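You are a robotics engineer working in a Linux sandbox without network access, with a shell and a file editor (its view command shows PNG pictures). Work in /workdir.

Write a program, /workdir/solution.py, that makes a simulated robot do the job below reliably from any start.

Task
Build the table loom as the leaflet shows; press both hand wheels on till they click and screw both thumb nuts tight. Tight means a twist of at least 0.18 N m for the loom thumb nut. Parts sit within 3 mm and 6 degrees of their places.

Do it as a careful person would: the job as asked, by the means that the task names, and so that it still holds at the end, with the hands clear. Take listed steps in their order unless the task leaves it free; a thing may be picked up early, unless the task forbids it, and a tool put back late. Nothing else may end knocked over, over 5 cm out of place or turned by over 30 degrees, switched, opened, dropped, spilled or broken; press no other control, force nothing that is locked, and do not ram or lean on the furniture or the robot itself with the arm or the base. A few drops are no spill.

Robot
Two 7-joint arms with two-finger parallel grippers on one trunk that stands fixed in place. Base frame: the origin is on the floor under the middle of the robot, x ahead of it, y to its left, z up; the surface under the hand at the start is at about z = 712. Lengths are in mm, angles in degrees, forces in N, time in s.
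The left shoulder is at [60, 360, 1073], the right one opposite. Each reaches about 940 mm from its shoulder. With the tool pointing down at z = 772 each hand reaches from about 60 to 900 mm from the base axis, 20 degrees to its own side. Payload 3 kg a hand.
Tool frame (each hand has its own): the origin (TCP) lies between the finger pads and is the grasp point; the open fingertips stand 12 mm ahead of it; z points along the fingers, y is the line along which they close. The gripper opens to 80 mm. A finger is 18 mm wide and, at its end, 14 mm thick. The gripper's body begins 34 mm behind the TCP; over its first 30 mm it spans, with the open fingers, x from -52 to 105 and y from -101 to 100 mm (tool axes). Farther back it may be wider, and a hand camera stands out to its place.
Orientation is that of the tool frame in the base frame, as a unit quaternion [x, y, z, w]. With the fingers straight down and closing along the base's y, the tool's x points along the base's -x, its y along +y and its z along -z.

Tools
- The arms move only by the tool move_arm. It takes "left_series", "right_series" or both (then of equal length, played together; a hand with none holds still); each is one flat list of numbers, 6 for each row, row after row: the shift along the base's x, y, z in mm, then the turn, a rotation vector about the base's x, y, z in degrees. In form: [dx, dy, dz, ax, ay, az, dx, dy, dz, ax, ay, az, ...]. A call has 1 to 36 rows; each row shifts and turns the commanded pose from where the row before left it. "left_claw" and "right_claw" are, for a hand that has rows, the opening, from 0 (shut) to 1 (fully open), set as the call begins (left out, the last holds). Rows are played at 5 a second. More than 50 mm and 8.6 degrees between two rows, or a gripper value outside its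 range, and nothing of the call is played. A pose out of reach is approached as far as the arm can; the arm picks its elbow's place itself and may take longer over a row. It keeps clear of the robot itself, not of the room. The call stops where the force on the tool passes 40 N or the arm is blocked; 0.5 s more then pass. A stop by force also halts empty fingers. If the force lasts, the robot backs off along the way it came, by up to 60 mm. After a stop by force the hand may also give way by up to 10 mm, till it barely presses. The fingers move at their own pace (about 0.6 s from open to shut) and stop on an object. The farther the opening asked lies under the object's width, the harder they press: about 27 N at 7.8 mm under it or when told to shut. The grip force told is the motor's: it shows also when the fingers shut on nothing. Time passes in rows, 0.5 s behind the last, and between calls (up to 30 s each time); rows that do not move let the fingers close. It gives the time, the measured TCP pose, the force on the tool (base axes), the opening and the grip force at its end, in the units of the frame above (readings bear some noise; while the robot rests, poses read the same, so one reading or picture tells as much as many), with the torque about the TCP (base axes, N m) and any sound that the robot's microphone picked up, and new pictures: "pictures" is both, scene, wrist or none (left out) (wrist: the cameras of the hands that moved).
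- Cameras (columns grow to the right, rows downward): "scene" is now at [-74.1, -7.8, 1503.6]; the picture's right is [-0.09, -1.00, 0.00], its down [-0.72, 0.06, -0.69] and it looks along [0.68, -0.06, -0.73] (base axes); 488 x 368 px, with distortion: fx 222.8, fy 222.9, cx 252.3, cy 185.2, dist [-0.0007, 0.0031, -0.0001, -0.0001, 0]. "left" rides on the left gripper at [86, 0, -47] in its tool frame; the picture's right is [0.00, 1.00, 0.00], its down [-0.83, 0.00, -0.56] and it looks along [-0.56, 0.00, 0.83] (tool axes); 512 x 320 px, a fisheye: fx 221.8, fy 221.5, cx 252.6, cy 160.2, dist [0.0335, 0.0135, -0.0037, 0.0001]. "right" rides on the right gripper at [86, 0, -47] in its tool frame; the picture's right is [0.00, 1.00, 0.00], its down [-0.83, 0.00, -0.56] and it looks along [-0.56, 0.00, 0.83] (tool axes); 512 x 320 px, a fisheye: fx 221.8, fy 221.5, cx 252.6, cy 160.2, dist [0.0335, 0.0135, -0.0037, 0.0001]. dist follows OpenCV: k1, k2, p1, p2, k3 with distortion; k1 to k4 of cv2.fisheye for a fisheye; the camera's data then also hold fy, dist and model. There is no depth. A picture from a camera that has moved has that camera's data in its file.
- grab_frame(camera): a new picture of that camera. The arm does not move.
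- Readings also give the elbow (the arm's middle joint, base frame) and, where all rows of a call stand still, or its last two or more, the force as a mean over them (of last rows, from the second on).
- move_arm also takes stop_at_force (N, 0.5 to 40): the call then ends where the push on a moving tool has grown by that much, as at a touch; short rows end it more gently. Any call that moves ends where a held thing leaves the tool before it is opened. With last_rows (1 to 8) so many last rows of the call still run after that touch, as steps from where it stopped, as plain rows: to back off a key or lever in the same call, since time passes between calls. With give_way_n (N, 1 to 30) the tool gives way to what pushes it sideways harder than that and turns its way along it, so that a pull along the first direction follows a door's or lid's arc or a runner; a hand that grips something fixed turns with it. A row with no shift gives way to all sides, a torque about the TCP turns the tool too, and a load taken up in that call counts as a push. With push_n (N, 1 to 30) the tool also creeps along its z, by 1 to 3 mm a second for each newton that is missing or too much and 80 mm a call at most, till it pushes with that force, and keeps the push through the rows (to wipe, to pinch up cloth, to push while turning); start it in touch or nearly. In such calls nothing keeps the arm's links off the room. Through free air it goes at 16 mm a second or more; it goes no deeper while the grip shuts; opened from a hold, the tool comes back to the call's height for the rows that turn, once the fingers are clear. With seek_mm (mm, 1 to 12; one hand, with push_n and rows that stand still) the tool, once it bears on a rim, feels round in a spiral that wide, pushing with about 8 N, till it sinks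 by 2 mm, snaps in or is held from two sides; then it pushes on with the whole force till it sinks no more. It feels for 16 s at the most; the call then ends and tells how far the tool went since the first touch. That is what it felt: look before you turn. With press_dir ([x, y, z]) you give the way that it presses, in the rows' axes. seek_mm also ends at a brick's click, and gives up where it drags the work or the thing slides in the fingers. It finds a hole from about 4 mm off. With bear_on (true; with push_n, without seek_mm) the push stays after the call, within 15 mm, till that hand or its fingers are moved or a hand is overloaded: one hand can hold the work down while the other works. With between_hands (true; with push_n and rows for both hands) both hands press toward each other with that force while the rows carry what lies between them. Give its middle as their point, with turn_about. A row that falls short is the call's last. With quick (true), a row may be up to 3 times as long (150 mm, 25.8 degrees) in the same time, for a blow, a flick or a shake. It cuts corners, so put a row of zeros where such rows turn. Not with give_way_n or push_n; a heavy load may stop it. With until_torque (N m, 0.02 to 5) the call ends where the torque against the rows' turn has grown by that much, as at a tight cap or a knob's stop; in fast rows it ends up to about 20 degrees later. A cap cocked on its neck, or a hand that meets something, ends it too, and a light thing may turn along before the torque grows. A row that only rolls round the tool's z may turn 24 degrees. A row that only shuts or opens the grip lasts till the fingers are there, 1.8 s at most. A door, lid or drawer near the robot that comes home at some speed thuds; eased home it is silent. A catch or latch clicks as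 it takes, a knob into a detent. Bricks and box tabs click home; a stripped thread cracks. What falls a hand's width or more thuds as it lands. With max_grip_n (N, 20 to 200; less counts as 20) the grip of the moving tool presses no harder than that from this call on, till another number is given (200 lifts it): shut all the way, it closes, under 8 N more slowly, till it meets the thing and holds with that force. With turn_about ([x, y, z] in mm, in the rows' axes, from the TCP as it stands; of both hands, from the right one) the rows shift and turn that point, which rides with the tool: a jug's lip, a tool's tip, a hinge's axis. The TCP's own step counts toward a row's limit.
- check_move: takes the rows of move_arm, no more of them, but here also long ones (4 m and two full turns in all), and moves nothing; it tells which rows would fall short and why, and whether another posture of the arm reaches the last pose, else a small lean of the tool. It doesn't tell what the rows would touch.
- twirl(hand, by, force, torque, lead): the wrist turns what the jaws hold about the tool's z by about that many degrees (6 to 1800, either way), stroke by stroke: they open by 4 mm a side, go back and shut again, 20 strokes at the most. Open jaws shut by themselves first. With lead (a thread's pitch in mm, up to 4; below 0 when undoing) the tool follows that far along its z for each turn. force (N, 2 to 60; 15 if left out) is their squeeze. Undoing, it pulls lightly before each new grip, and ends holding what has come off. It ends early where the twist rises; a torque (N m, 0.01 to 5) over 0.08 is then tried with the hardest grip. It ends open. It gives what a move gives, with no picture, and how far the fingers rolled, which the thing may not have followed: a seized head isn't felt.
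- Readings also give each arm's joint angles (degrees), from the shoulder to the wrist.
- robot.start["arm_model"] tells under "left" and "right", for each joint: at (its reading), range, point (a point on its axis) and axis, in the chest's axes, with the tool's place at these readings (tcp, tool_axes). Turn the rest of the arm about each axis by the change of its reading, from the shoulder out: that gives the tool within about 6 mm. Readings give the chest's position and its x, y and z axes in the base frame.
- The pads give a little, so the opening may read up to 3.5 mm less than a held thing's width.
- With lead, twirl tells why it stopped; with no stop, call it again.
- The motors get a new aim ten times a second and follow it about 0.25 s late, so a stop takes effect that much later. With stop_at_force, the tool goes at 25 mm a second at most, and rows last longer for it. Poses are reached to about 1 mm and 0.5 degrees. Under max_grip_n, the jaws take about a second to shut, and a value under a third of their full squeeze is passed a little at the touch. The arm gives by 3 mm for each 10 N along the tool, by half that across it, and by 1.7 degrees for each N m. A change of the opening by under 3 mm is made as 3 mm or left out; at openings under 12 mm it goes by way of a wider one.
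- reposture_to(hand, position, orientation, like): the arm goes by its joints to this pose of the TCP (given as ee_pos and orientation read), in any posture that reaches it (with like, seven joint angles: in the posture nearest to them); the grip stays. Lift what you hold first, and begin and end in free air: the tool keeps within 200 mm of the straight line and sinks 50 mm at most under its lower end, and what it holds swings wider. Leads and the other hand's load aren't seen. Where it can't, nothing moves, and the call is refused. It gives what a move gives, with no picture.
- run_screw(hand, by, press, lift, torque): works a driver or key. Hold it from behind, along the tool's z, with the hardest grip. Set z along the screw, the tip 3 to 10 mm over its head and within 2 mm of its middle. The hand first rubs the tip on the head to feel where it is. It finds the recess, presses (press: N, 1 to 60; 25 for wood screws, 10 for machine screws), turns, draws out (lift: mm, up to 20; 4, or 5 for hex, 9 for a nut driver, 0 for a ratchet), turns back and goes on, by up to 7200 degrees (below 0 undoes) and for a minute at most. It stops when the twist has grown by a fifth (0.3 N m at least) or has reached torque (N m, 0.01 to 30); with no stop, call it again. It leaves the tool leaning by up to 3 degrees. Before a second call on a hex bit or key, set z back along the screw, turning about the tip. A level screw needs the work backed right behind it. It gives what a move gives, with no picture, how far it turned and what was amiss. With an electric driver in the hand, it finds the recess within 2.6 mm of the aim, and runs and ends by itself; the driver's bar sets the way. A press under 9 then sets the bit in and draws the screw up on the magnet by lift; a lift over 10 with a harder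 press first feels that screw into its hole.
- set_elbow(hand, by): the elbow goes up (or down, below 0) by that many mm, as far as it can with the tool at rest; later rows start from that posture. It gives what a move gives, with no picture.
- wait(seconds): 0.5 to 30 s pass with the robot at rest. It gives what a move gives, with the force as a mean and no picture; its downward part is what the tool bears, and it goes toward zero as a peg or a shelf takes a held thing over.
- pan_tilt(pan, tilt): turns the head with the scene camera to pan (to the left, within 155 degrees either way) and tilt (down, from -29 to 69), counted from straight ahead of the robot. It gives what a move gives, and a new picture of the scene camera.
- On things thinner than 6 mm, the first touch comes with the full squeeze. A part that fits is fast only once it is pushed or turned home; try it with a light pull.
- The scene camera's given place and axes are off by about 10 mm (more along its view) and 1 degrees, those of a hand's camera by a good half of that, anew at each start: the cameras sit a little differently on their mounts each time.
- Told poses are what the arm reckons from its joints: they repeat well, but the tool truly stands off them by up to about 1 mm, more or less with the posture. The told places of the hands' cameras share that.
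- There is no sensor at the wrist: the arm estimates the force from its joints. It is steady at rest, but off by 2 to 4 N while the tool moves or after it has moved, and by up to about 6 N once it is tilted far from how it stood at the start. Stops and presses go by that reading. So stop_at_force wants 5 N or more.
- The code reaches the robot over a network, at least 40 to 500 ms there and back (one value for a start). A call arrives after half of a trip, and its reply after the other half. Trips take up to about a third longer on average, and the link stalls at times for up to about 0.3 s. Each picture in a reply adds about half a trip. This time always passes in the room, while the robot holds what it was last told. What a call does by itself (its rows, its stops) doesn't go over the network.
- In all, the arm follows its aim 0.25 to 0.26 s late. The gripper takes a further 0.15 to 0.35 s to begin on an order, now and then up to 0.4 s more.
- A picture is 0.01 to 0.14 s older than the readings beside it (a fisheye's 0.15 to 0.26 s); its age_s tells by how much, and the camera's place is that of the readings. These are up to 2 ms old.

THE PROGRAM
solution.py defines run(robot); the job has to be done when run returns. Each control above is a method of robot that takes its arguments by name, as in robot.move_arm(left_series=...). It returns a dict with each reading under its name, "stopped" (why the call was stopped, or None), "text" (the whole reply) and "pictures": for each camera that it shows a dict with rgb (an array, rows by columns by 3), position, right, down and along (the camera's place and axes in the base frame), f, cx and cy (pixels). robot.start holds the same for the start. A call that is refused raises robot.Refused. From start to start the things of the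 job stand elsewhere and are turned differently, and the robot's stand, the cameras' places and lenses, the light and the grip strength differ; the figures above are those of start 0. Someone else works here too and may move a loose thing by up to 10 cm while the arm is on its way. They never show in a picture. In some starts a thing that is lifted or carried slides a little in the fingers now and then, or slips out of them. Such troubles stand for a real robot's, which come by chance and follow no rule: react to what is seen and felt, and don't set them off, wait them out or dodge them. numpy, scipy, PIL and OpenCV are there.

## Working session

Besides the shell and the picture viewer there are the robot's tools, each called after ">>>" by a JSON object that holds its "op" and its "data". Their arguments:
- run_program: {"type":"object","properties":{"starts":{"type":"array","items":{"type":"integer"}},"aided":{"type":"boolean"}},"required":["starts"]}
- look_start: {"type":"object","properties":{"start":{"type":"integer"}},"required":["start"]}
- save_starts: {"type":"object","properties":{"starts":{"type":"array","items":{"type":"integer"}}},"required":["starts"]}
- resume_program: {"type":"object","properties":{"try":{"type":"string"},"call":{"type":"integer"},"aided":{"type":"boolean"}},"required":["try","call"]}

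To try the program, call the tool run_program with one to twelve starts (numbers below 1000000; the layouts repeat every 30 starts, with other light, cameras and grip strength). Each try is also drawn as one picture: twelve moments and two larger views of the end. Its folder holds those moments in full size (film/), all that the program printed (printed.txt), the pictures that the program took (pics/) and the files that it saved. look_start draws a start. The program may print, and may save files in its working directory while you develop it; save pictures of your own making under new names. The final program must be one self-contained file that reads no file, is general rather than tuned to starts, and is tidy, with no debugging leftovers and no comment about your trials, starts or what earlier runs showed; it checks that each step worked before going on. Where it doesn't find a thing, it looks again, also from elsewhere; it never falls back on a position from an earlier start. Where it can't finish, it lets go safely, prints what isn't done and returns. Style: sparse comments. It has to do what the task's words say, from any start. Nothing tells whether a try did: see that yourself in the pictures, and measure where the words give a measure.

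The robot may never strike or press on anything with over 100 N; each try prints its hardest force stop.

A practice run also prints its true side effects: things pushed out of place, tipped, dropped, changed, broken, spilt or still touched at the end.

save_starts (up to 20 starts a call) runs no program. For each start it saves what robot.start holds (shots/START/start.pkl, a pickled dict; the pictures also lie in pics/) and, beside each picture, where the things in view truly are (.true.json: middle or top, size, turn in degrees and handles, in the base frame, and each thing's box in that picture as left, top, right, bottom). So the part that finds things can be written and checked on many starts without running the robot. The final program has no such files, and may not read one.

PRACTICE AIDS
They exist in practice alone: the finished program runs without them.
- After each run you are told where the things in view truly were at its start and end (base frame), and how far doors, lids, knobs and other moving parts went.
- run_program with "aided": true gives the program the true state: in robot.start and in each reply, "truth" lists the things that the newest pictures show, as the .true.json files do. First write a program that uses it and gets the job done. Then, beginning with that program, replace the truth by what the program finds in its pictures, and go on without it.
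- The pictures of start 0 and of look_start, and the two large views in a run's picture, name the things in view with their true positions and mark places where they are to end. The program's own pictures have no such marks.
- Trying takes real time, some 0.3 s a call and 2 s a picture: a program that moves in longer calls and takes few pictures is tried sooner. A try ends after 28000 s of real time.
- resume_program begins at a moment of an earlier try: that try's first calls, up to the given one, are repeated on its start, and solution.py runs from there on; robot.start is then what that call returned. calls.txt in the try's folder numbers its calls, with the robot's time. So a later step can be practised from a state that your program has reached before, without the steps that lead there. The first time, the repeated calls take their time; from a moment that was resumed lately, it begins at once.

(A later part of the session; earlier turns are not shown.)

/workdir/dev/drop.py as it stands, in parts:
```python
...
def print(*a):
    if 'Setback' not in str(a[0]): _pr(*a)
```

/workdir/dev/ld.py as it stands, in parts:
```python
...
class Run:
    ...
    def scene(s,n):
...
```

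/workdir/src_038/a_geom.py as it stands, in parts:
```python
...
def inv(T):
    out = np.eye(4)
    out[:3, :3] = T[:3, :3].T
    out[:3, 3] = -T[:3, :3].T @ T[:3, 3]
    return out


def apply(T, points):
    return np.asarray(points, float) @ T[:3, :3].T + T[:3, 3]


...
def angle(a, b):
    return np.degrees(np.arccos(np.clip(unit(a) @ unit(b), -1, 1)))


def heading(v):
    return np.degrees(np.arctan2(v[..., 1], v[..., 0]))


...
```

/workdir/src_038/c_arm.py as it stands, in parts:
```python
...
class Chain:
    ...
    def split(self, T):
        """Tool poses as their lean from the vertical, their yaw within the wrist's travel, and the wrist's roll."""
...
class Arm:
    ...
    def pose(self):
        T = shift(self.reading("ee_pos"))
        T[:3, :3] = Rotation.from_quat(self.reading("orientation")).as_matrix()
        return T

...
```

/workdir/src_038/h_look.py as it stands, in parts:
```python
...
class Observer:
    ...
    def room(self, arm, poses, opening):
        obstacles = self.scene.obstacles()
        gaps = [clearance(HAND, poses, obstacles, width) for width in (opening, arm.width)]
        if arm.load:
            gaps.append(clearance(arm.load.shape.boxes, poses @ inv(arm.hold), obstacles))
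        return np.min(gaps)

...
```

View /workdir/tmp/a.png

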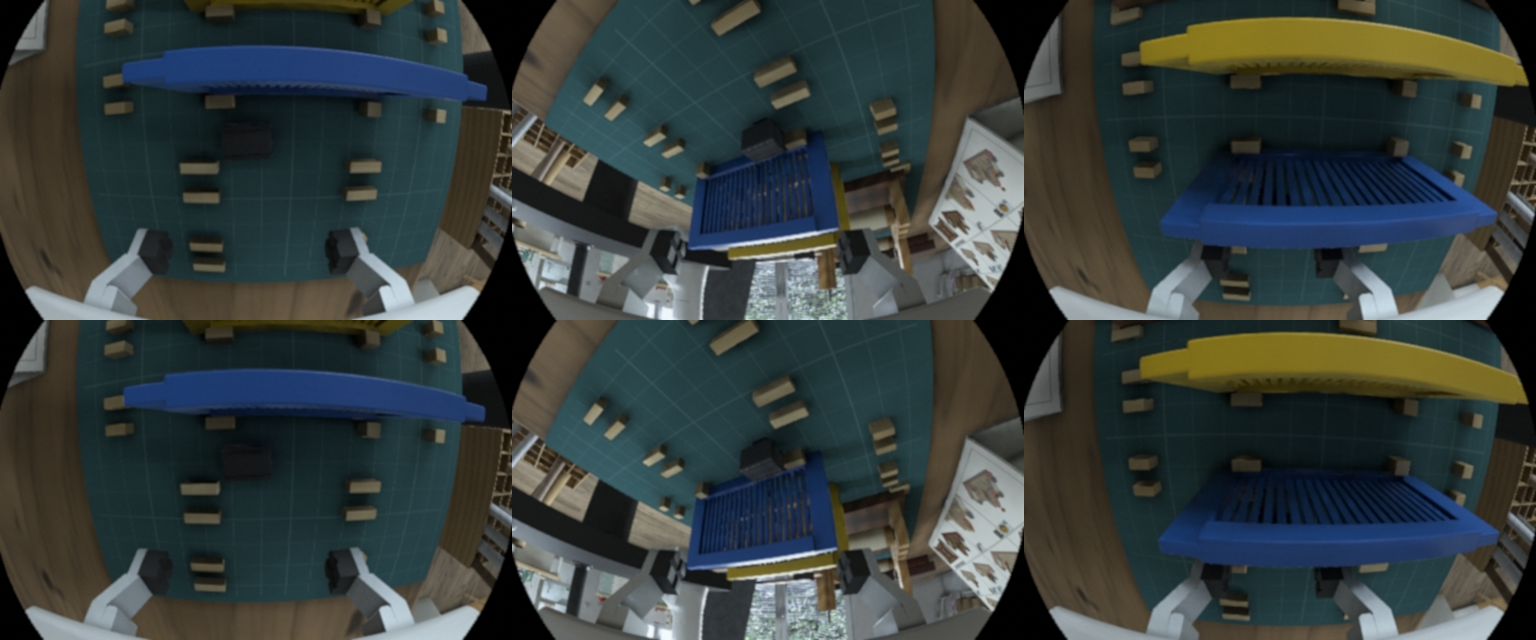

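```bash
cd /workdir && ls runs/039_start221/pics | grep png | tr '\n' ' ' | sed 's/.png//g; s/_left/l/g; s/_right/r/g'; echo; ls runs/039_start216/pics | grep png | tr '\n' ' ' | sed 's/.png//g; s/_left/l/g; s/_right/r/g'; echo; cat runs/039_start216/printed.txt | head; sed -n 1,5p runs/039_start216/calls.txt; cat runs/039_start216/pics/$(ls runs/039_start216/pics | tail -2 | head -1)
```

```text
000l 000r 000_scene 004l 006l 009l 011l 014l 016l 019l 021l 025r 028r 031r 033r 035r 038r 040r 043r 046r 048r 053r 057r 062r 071r 074r 078r 083l 087l 091l 096l 101l 106l 115l 117l 127l 132l 136l 141l 150l 152l 162r 170r 172r 180l 189l 200r 208r 211r 220r 224r 233r 235r 239r 243r 251r 253r 257r 261l 270l 272l 277l 282l 286l 291l 301l 303l 307r 313r 320l 322l 325l 333l 335l 344r 353r 355r 359r 362r 369r 371r 377r 381r 385l 388l 392l 394l 398l 401l 405l 407l 411l 413l 418l 420l 424l 426l 431l 433l 437l 439l 443l 446l 450l 452l 456l 458l 462l 465l 469l 471l 475l 477l 481l 484l 488l 490l 494l 496l 500l 503l 507l 
000l 000r 000_scene 003l 006l 009l 011l 013l 016l 018l 021l 025r 028r 031r 033r 035r 038r 040r 043r 046r 048r 051r 053r 056r 061r 067r 076r 078r 085r 087r 091l 1000l 1002l 1004l 1006l 1008l 100l 1010l 1012l 1015r 1017r 1019r 1021r 1023r 1025r 1028r 102l 1030r 1033l 1035l 1037l 1039l 1041l 1043l 1045l 1047l 1050r 1052r 1054r 1056r 1058r 1060r 1062r 1064r 1067l 1069l 1071l 1073l 1075l 1077l 1080l 1082l 1085r 1087r 1089r 1091r 1093r 1095r 1097r 1099r 1102l 1104l 1106l 1108l 1110l 1112l 1114l 1116l 1119r 1121r 1123r 1125r 1127r 1129r 1132r 1134r 1138l 113l 1140l 1142l 1144l 1146l 1148l 1150l 1152l 1155r 1157r 1159r 1161r 1163r 1165r 1167r 1169r 1172l 1174l 1176l 1178l 1180l 1182l 1184l 1186l 1189r 1191r 1193r 1195r 1198r 119r 1200r 1202r 1204r 1207l 1209l 1211l 1213l 1215l 1217l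 1219l 1221l 1224r 1226r 1229r 1231r 1233r 1235r 1237r 1239r 1242l 1244l 1246l 1248l 1250l 1252l 1254l 1256l 1260r 1262r 1264r 1266r 1268r 1270r 1272r 1274r 1277l 1279l 1281l 1283l 1285l 1287l 1289l 128r 1291l 1294r 1296r 1298r 1300r 1302r 1304r 1306r 1308r 130r 139r 144r 152r 155r 159r 163r 171r 173r 177r 182r 190r 193r 198r 202r 204r 209l 215l 217l 223l 226r 235r 237r 242r 246l 255l 257l 263l 268l 271r 279r 281r 287r 320r 328r 330r 335r 367r 373r 380r 389r 391r 393r 398r 402r 410r 412r 418r 421l 429l 431l 443l 447r 455r 457r 469r 473r 480r 482r 486r 490r 493r 495r 502r 504r 509r 511r 587r 590r 593r 596r 604r 606r 611r 613r 689r 692r 700r 702r 711r 716r 720r 724r 728r 732r 736r 740r 744r 748r 752r 757l 766l 770l 772l 774l 780l 784l 788l 796l 799l 804l 807r 809r 811r 813r 816r 820r 823r 825r 827r 829r 833r 836r 840r 843r 845r 847r 849r 852r 855r 858l 860l 862l 864l 866l 868l 870l 872l 875r 878r 880r 882r 884r 886r 888r 890r 893l 895l 897l 899l 901l 903l 905l 907l 910r 912r 914r 916r 918r 920r 922r 924r 928l 930l 932l 934l 936l 938l 940l 942l 945r 947r 949r 951r 953r 955r 957r 959r 962l 964l 966l 968l 970l 972l 974l 977l 980r 982r 984r 987r 989r 991r 993r 995r 998l 
The far nut bears about 0.39 N m after 5.97 turns.
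The near nut bears about 0.32 N m after 6.01 turns.
Setback: the key does not sit right.
Setback: the key does not sit right.
Setback: the key does not go in.
Setback: lost the key.
Setback: lost the key.
Setback: no way to take the key.
Setback: lost the key.
Setback: a key can't be found.
1 2.8 s move_arm
2 4.5 s move_arm
3 4.5 s grab_frame
4 8.0 s move_arm
5 8.0 s grab_frame
{"position": [625.2, 234.6, 977.9], "right": [0.0336, 0.9995, 0.0032], "down": [0.949, -0.033, 0.3137], "along": [0.3136, -0.0074, -0.9495], "f": 221.8, "cx": 252.6, "cy": 160.2, "fy": 221.5, "dist": [0.0335, 0.0135, -0.0037, 0.0001], "model": "fisheye", "age_s": 0.201}
```

View /workdir/runs/039_start216/film.png

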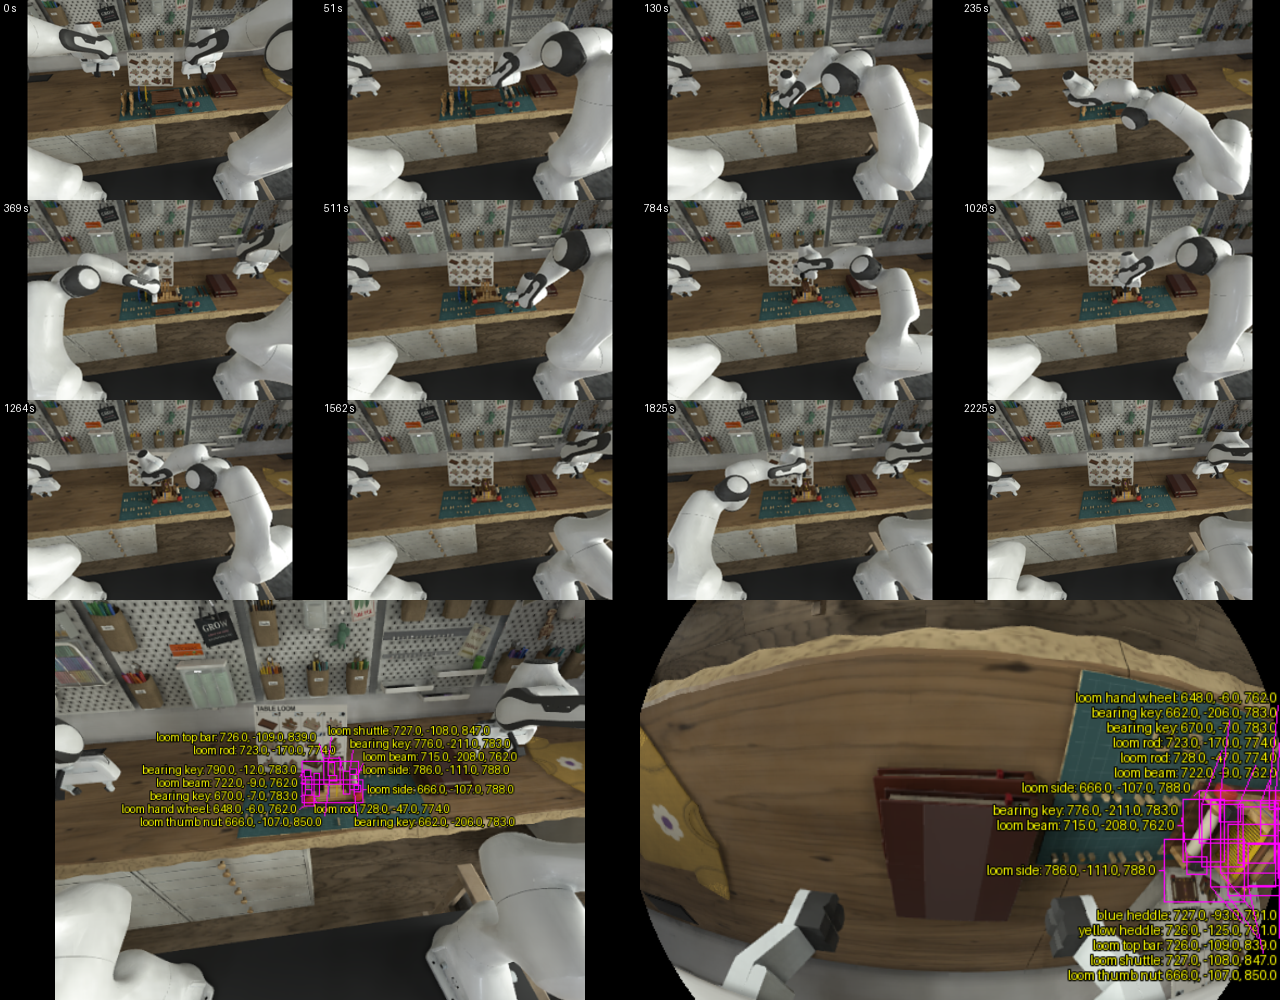

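```bash
cd /workdir && cat > dev/pics.py <<'E'
import cv2,glob,numpy as np,sys,os
d=sys.argv[1]; ims=[]; sc=float(os.environ.get('SC',1)); C=int(os.environ.get('C',3))
for n in sys.argv[2].split(','):
    p=glob.glob(f'/workdir/runs/{d}/pics/{int(n):03d}_*.png')[0]; im=cv2.imread(p)[::-1,::-1]
    im=np.ascontiguousarray((255*(im/255.)**.7).astype(np.uint8))
    if 'BOX' in os.environ:
        x0,y0,x1,y1=map(int,os.environ['BOX'].split(',')); im=im[y0:y1,x0:x1]
    im=cv2.resize(im,None,fx=sc,fy=sc,interpolation=cv2.INTER_CUBIC); cv2.putText(im,os.path.basename(p)[:-4],(5,20),0,.6,(0,255,255),2); ims.append(im)
while len(ims)%C: ims.append(ims[0]*0)
cv2.imwrite('/workdir/tmp/a.png',np.vstack([np.hstack(ims[i:i+C]) for i in range(0,len(ims),C)]))
E
python3 dev/pics.py 039_start216 711,716,720,724,728,732,736,740,744,748,752,757
```

```text
(no output)
```

View /workdir/tmp/a.png

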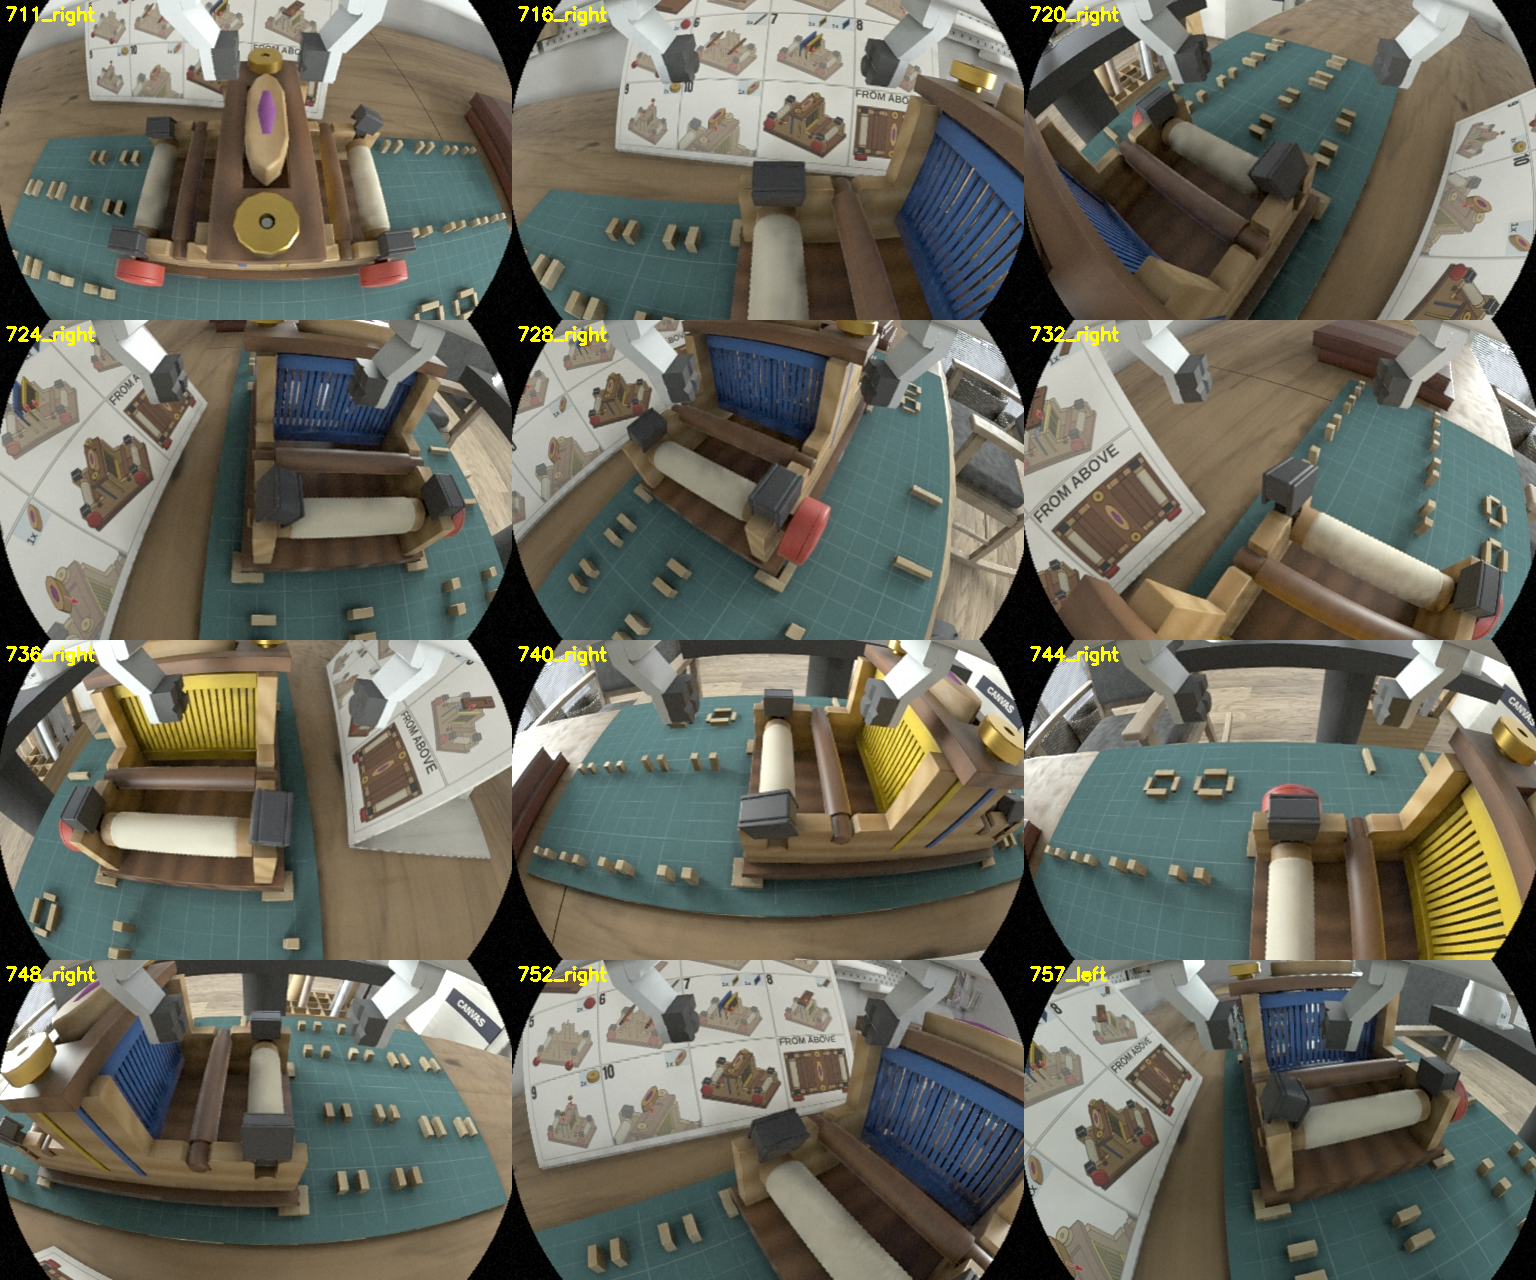

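```bash
cd /workdir && python3 dev/pics.py 039_start216 431,482,490,504,509,511,587,590,606,611,613,689; grep -n "D.watch\|watch" runs/03[4-8]*/log.txt | grep key | cut -c1-200 | head -30
```

```text
runs/034_start175/log.txt:575: 547 1018.6   watch claw w 34.5 F [0.9 -2.0 -0.8] key[60, 99, 55] t19
runs/034_start175/log.txt:581: 552 1028.6   watch claw w 34.5 F [-0.5 -1.2 -0.2] key[60, 102, 50] t0
runs/034_start175/log.txt:691: 647 1265.0   watch claw w 34.5 F [1.4 -0.4 2.1] key[59, 100, 49] t0
runs/034_start177/log.txt:613: 574 1112.1   watch claw w 33.6 F [-0.3 0.7 -1.3] key[62, 99, 50] t0 bar[2, 0, 106] t0
runs/034_start177/log.txt:680: 627 1251.9   watch claw w 33.6 F [0.8 0.3 -1.3] beam[-10, -100, 29] t90 key[59, -103, 58] t71 key[59, 101, 50] t0
runs/034_start182/log.txt:706: 666 1291.4   watch claw w 33.7 F [0.5 -0.3 1.0] key[59, 100, 50] t0
runs/034_start186/log.txt:735: 697 1454.2   watch claw w 33.6 F [-0.5 -0.4 0.6] key[59, 100, 50] t0
runs/034_start189/log.txt:635: 628 1228.1   watch claw w 33.5 F [-1.7 -0.3 -1.8] blue[-1, 16, 58] t0 key[59, -103, 54] t17
runs/034_start194/log.txt:627: 579 1246.0   watch claw w 33.7 F [-1.5 0.3 2.1] key[59, 101, 51] t0
runs/038_start1/log.txt:900: 724 1522.7   watch claw w 34.5 F [1.0 0.3 0.9] side[61, 0, 57] t1 beam[-10, -101, 30] t91 key[55, -95, 51] t54 bar[2, 1, 108] t1
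runs/038_start2/log.txt:997: 804 1614.5   watch claw w 33.6 F [-0.2 0.1 0.8] key[61, 99, 50] t0
runs/038_start2/log.txt:1002: 808 1627.9   watch claw w 33.6 F [1.3 1.4 0.5] key[156, 144, -8] t180 key[61, 99, 50] t0
runs/038_start2/log.txt:1007: 812 1641.9   watch claw w 33.6 F [0.7 1.4 2.2] key[156, 144, -8] t180 key[62, 99, 50] t0
runs/038_start2/log.txt:1012: 816 1654.9   watch claw w 33.6 F [1.3 -1.2 1.0] key[156, 144, -8] t180 key[62, 99, 50] t0
runs/038_start2/log.txt:1017: 820 1668.8   watch claw w 33.6 F [1.7 1.4 1.3] key[156, 144, -8] t180 key[62, 100, 50] t0
runs/038_start2/log.txt:1022: 824 1683.0   watch claw w 33.6 F [0.7 -0.7 1.6] key[156, 144, -8] t180 key[62, 100, 50] t0
runs/038_start2/log.txt:1027: 828 1696.9   watch claw w 33.6 F [0.2 0.4 -0.5] rod[3, 61, 41] t90 key[156, 144, -8] t180 key[62, 99, 50] t0
runs/038_start2/log.txt:1032: 832 1710.1   watch claw w 33.6 F [0.4 -0.4 0.9] key[156, 144, -8] t180 key[62, 99, 50] t0
runs/038_start2/log.txt:1037: 836 1724.8   watch claw w 33.6 F [2.2 0.1 0.4] key[156, 144, -8] t180 key[62, 99, 50] t0
runs/038_start2/log.txt:1042: 840 1739.8   watch claw w 33.6 F [0.9 -1.5 1.8] key[156, 144, -8] t180 key[62, 99, 50] t0
runs/038_start2/log.txt:1047: 844 1753.6   watch claw w 33.6 F [0.3 -0.3 0.4] key[156, 144, -8] t180 key[62, 99, 50] t0
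runs/038_start2/log.txt:1066: 862 1776.5   watch claw w 34.3 F [-1.0 0.4 1.5] key[156, 144, -8] t180 key[62, 99, 50] t0
runs/038_start2/log.txt:1072: 867 1785.7   watch claw w 33.6 F [0.9 0.5 2.0] key[156, 144, -8] t180 key[62, 99, 50] t0
runs/038_start5/log.txt:788: 661 1140.3   watch claw w 33.9 F [-2.2 -0.5 1.6] key[-27, 257, -2] t0
runs/038_start5/log.txt:793: 665 1155.9   watch claw w 33.9 F [-2.4 -0.7 1.1] key[-60, 100, 50] t0 key[-27, 257, -2] t0
runs/038_start5/log.txt:798: 669 1169.6   watch claw w 33.7 F [-2.7 -0.5 1.9] key[-60, 100, 50] t0 key[-27, 257, -2] t0
runs/038_start5/log.txt:803: 673 1184.8   watch claw w 33.9 F [-2.4 -0.3 1.4] key[-60, 100, 50] t0 key[-27, 257, -2] t0
runs/038_start5/log.txt:808: 677 1198.6   watch claw w 33.7 F [-1.5 -1.3 2.8] key[-60, 100, 50] t0 key[-27, 257, -2] t0
runs/038_start5/log.txt:813: 681 1211.1   watch claw w 33.7 F [-2.9 -0.5 0.8] key[-60, 100, 50] t0 key[-27, 257, -2] t0
runs/038_start5/log.txt:818: 685 1223.6   watch claw w 33.7 F [-3.1 -0.2 -0.2] key[-60, 100, 50] t0 key[-27, 257, -2] t0
```

View /workdir/tmp/a.png

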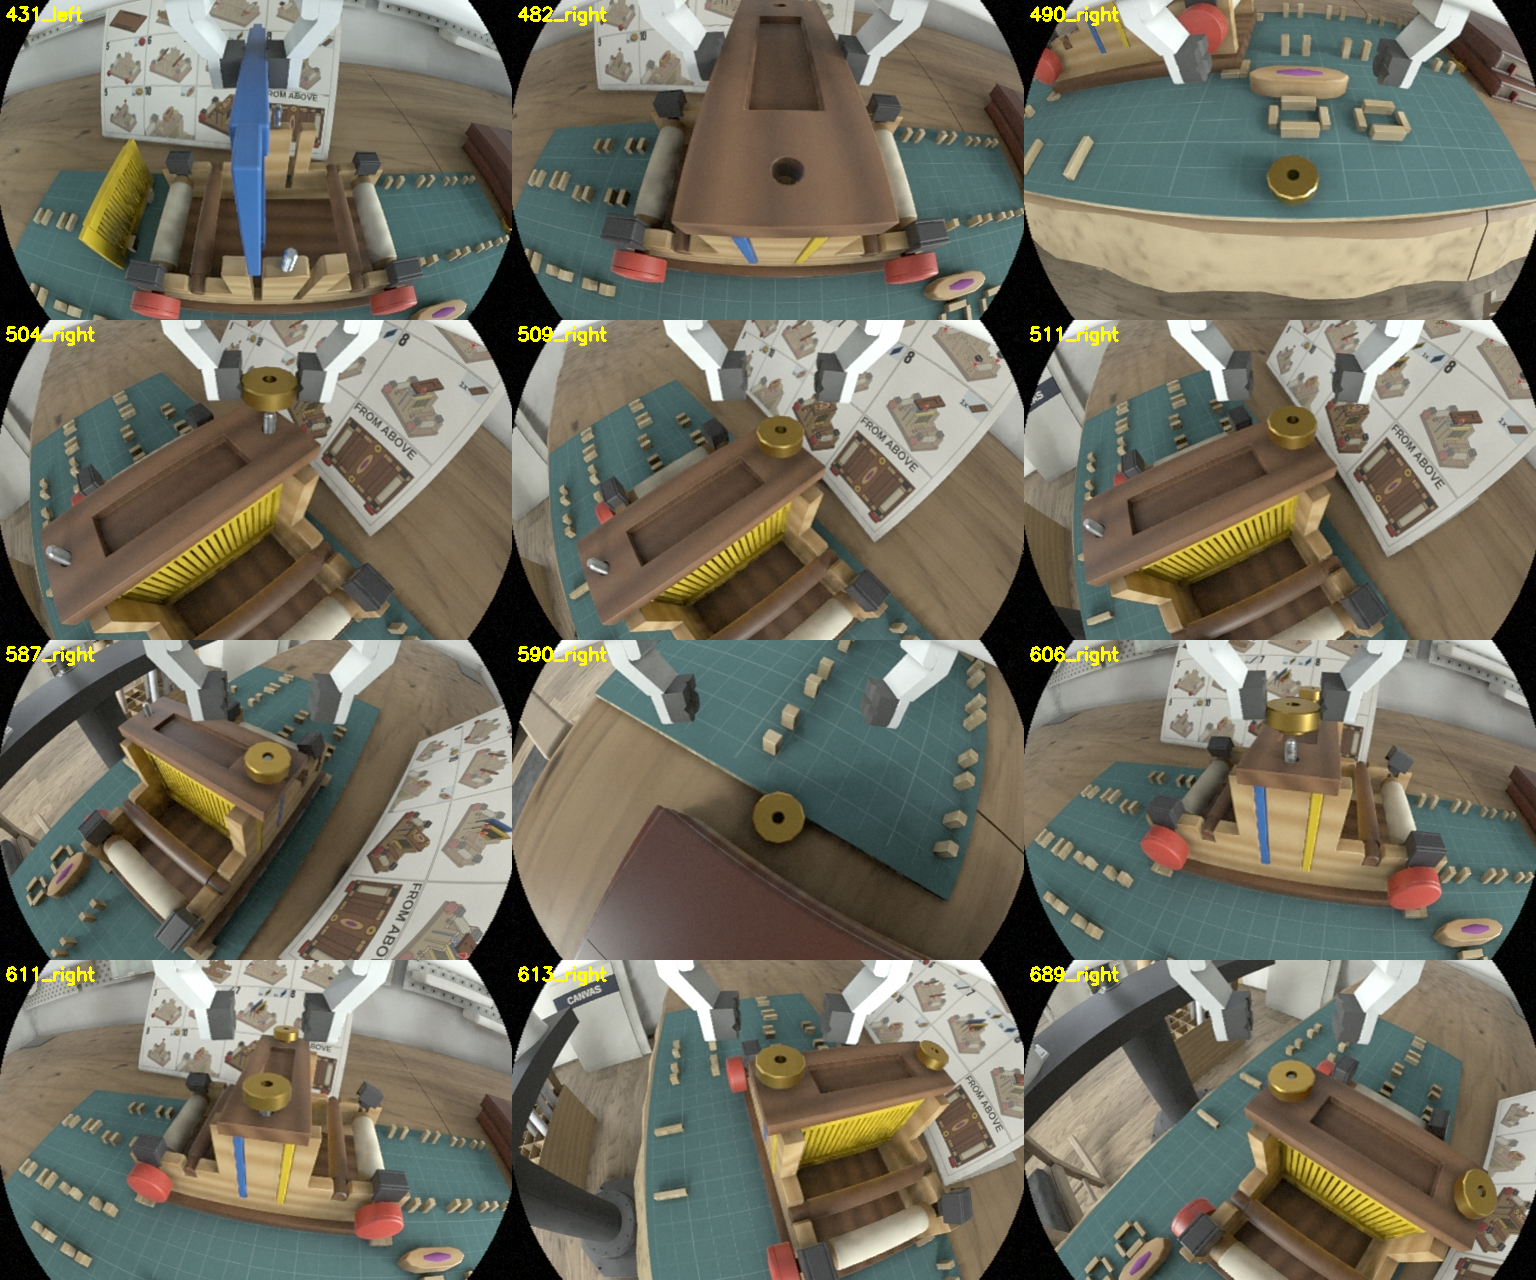

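```bash
cd /workdir && f(){ echo "== $1"; sed -n "$2,$3p" runs/$1/log.txt | sed 's/^ *\([0-9]*\) *[0-9.]* */\1 /; s/-0\.0\b/0/g; s/move_arm //' | cut -c1-140; }; grep -n "tighten\|turned" runs/034_start175/log.txt runs/034_start177/log.txt runs/034_start189/log.txt runs/038_start1/log.txt | cut -c1-100; f 034_start175 568 578; f 034_start177 672 682; f 034_start189 628 637; f 038_start1 892 902
```

```text
runs/034_start175/log.txt:505: 478  820.2 tighten far nut
runs/034_start175/log.txt:588: 555 1031.8 turned 2133
runs/034_start175/log.txt:617: 574 1063.8 tighten near nut
runs/034_start175/log.txt:715: 663 1285.4 turned 2178
runs/034_start177/log.txt:541: 502  919.6 tighten far nut
runs/034_start177/log.txt:620: 577 1115.0 turned 2148
runs/034_start177/log.txt:648: 595 1144.3 tighten near nut
runs/034_start177/log.txt:746: 685 1365.4 turned 2151
runs/034_start189/log.txt:562: 556 1037.3 tighten far nut
runs/034_start189/log.txt:642: 631 1231.3 turned 2148
runs/034_start189/log.txt:670: 652 1267.9 tighten near nut
runs/034_start189/log.txt:764: 739 1477.5 turned 2151
runs/038_start1/log.txt:829: 653 1327.5 tighten far nut
runs/038_start1/log.txt:907: 727 1525.9 turned 2151
== 034_start175
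540 . r [777.9 -110.8 861.5] F [0.0 -1.9 -0.3] T 0.1 w 23.5 
541 . r [777.9 -110.9 861.4] F [-0.5 -2.8 0.7] T 0.05 w 23.5 
542 . r [778.0 -111.0 861.4] F [1.0 -2.5 1.1] T 0.03 w 23.5 
543 . r [777.8 -111.0 861.4] F [0.2 -3.9 1.8] T -0.11 w 23.5 
544 . r [777.7 -110.7 861.4] F [-0.1 -2.4 -0.7] T 0.0 w 23.5 
545 . r [777.8 -110.8 861.3] F [0.6 -2.5 -0.1] T -0.01 w 23.5 
546 . r [777.8 -110.8 861.3] F [1.3 -2.4 -0.8] T -0.13 w 23.5 
547 watch claw w 34.5 F [0.9 -2.0 -0.8] key[60, 99, 55] t19
547 . r [777.8 -110.8 861.4] F [0.9 -2.0 -0.8] T -0.12 w 34.5 
548 . r [777.9 -109.6 861.3] F [0.6 -0.5 -0.3] T 0.02 w 34.5 
549 . r [778.0 -110.3 861.3] F [0.2 -0.4 -0.4] T 0.01 w 23.5 
== 034_start177
619 . r [657.5 -109.6 861.4] F [1.3 0.5 -1.1] T -0.1 w 33.6 
620 . r [657.3 -109.7 862.1] F [0.3 0.1 -1.5] T -0.08 w 33.6 
621 . r [657.3 -109.6 862.1] F [0.1 -0.1 -1.3] T -0.09 w 23.8 
622 . r [657.5 -109.7 861.7] F [-0.7 -0.3 -2.4] T -0.01 w 23.8 
623 . r [657.5 -109.6 861.8] F [-0.4 0.1 -2.3] T 0.01 w 33.6 
624 . r [657.4 -109.5 862.2] F [-0.3 1.5 -1.7] T -0.08 w 33.6 
625 . r [657.5 -109.5 861.7] F [0.2 1.1 -1.5] T -0.24 w 23.8 
626 . r [657.7 -109.8 861.5] F [0.4 0.4 -1.2] T -0.01 w 23.8 
627 watch claw w 33.6 F [0.8 0.3 -1.3] beam[-10, -100, 29] t90 key[59, -103, 58] t71 key[59, 101, 50] t0
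627 . r [657.2 -109.6 861.9] F [0.8 0.3 -1.3] T -0.1 w 33.6 
628 . r [657.4 -109.4 862.1] F [-0.1 0.9 -1.1] T 0.02 w 33.6 
== 034_start189
621 . r [778.5 -109.4 861.2] F [-1.2 -0.6 -1.9] T -0.01 w 23.4 
622 . r [778.8 -109.2 861.3] F [0.3 -0.7 -1.2] T 0.02 w 34.6 
623 . r [778.8 -108.9 861.5] F [-1.8 -0.1 0.7] T -0.11 w 34.6 
624 . r [778.7 -109.3 861.4] F [-0.6 -0.2 0.2] T -0.06 w 23.4 
625 . r [778.6 -109.2 861.3] F [-1.0 -1.1 0.0] T 0.15 w 23.4 
626 . r [778.4 -109.3 861.3] F [-1.2 -1.3 -1.5] T 0.28 w 23.4 
627 . r [778.7 -109.3 861.3] F [-2.0 -0.1 -2.4] T 0.32 w 23.4 
628 watch claw w 33.5 F [-1.7 -0.3 -1.8] blue[-1, 16, 58] t0 key[59, -103, 54] t17
628 . r [778.6 -109.3 861.4] F [-1.7 -0.3 -1.8] T -0.08 w 33.5 
628 screw -> True
== 038_start1
716 . r [776.4 -110.0 860.6] F [2.8 -2.7 1.2] T -0.04 w 23.5 
717 . r [776.7 -110.0 860.7] F [1.7 -4.9 1.7] T 0.06 w 23.5 
718 . r [776.7 -110.2 860.6] F [-1.0 -4.8 1.9] T 0.06 w 23.5 
719 . r [775.9 -108.6 860.9] F [0.3 -0.7 0.0] T -0.05 w 33.5 
720 . r [775.9 -108.8 861.2] F [-0.1 -1.3 2.3] T 0.02 w 33.5 
721 . r [775.8 -109.4 861.4] F [0.4 -2.8 0.1] T 0.0 w 23.8 
722 . r [777.2 -109.0 862.5] F [2.4 -1.5 2.5] T 0.25 w 23.5 
723 . r [776.5 -107.5 862.2] F [0.5 0.4 2.5] T 0.33 w 24.5 
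724 watch claw w 34.5 F [1.0 0.3 0.9] side[61, 0, 57] t1 beam[-10, -101, 30] t91 key[55, -95, 51] t54 bar[2, 1, 108] t1
724 . r [776.3 -108.7 860.8] F [1.0 0.3 0.9] T -0.02 w 34.5 
724 screw -> True
```

```bash
cd /workdir && python3 dev/pics.py 039_start221 286,291,301,303,307,313,320,322,325,333,335,385
```

```text
(no output)
```

View /workdir/tmp/a.png

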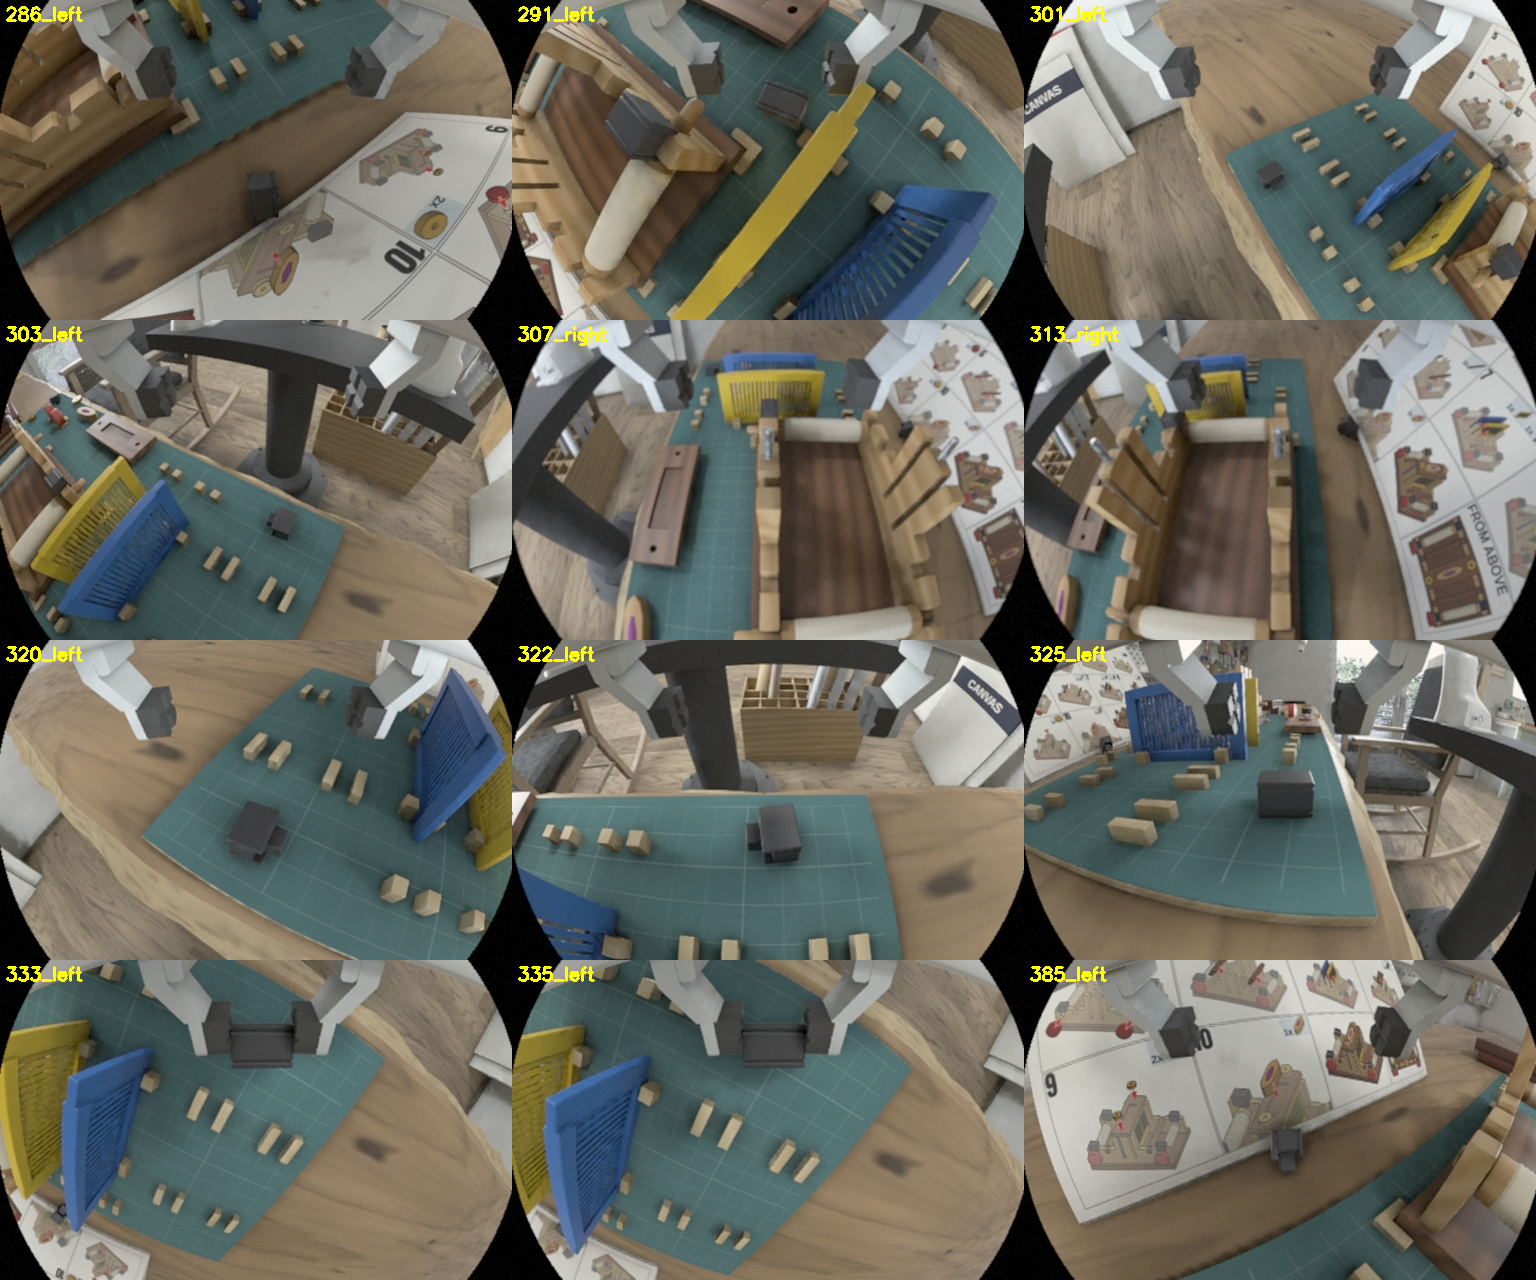

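```bash
cd /workdir && python3 dev/pics.py 039_start221 46,48,53,57,62,83,87,91,96,261,277,282; cat > dev/t40.py <<'E'
exec(open('/workdir/dev/ld.py').read())
R=Run('038_start11'); n=sorted(R.S)[20]; sc=R.scene(n)
for t in sc.room[1:]: print('room',apply(inv(sc.kit),t.pose[:3,3]),heading(t.pose[:3,0]),angle(t.pose[:3,2],Z),t.shape.corners.min(0),t.shape.corners.max(0))
E
python3 dev/t40.py
```

```text
room [178.53  12.73 -19.62] 4.005640874698235 27.965928965104354 [   0.   -146.46    0.  ] [200.   283.45 330.  ]
room [   4.05 -385.04  -19.62] -89.50378076110027 28.050873425680873 [   0.   -206.46    0.  ] [200.   -52.84 330.  ]
room [  -3.   -421.1   -19.62] -90.5203055442546 0.059594019241740674 [-10.   -61.81   0.  ] [200.   186.79  58.  ]
```

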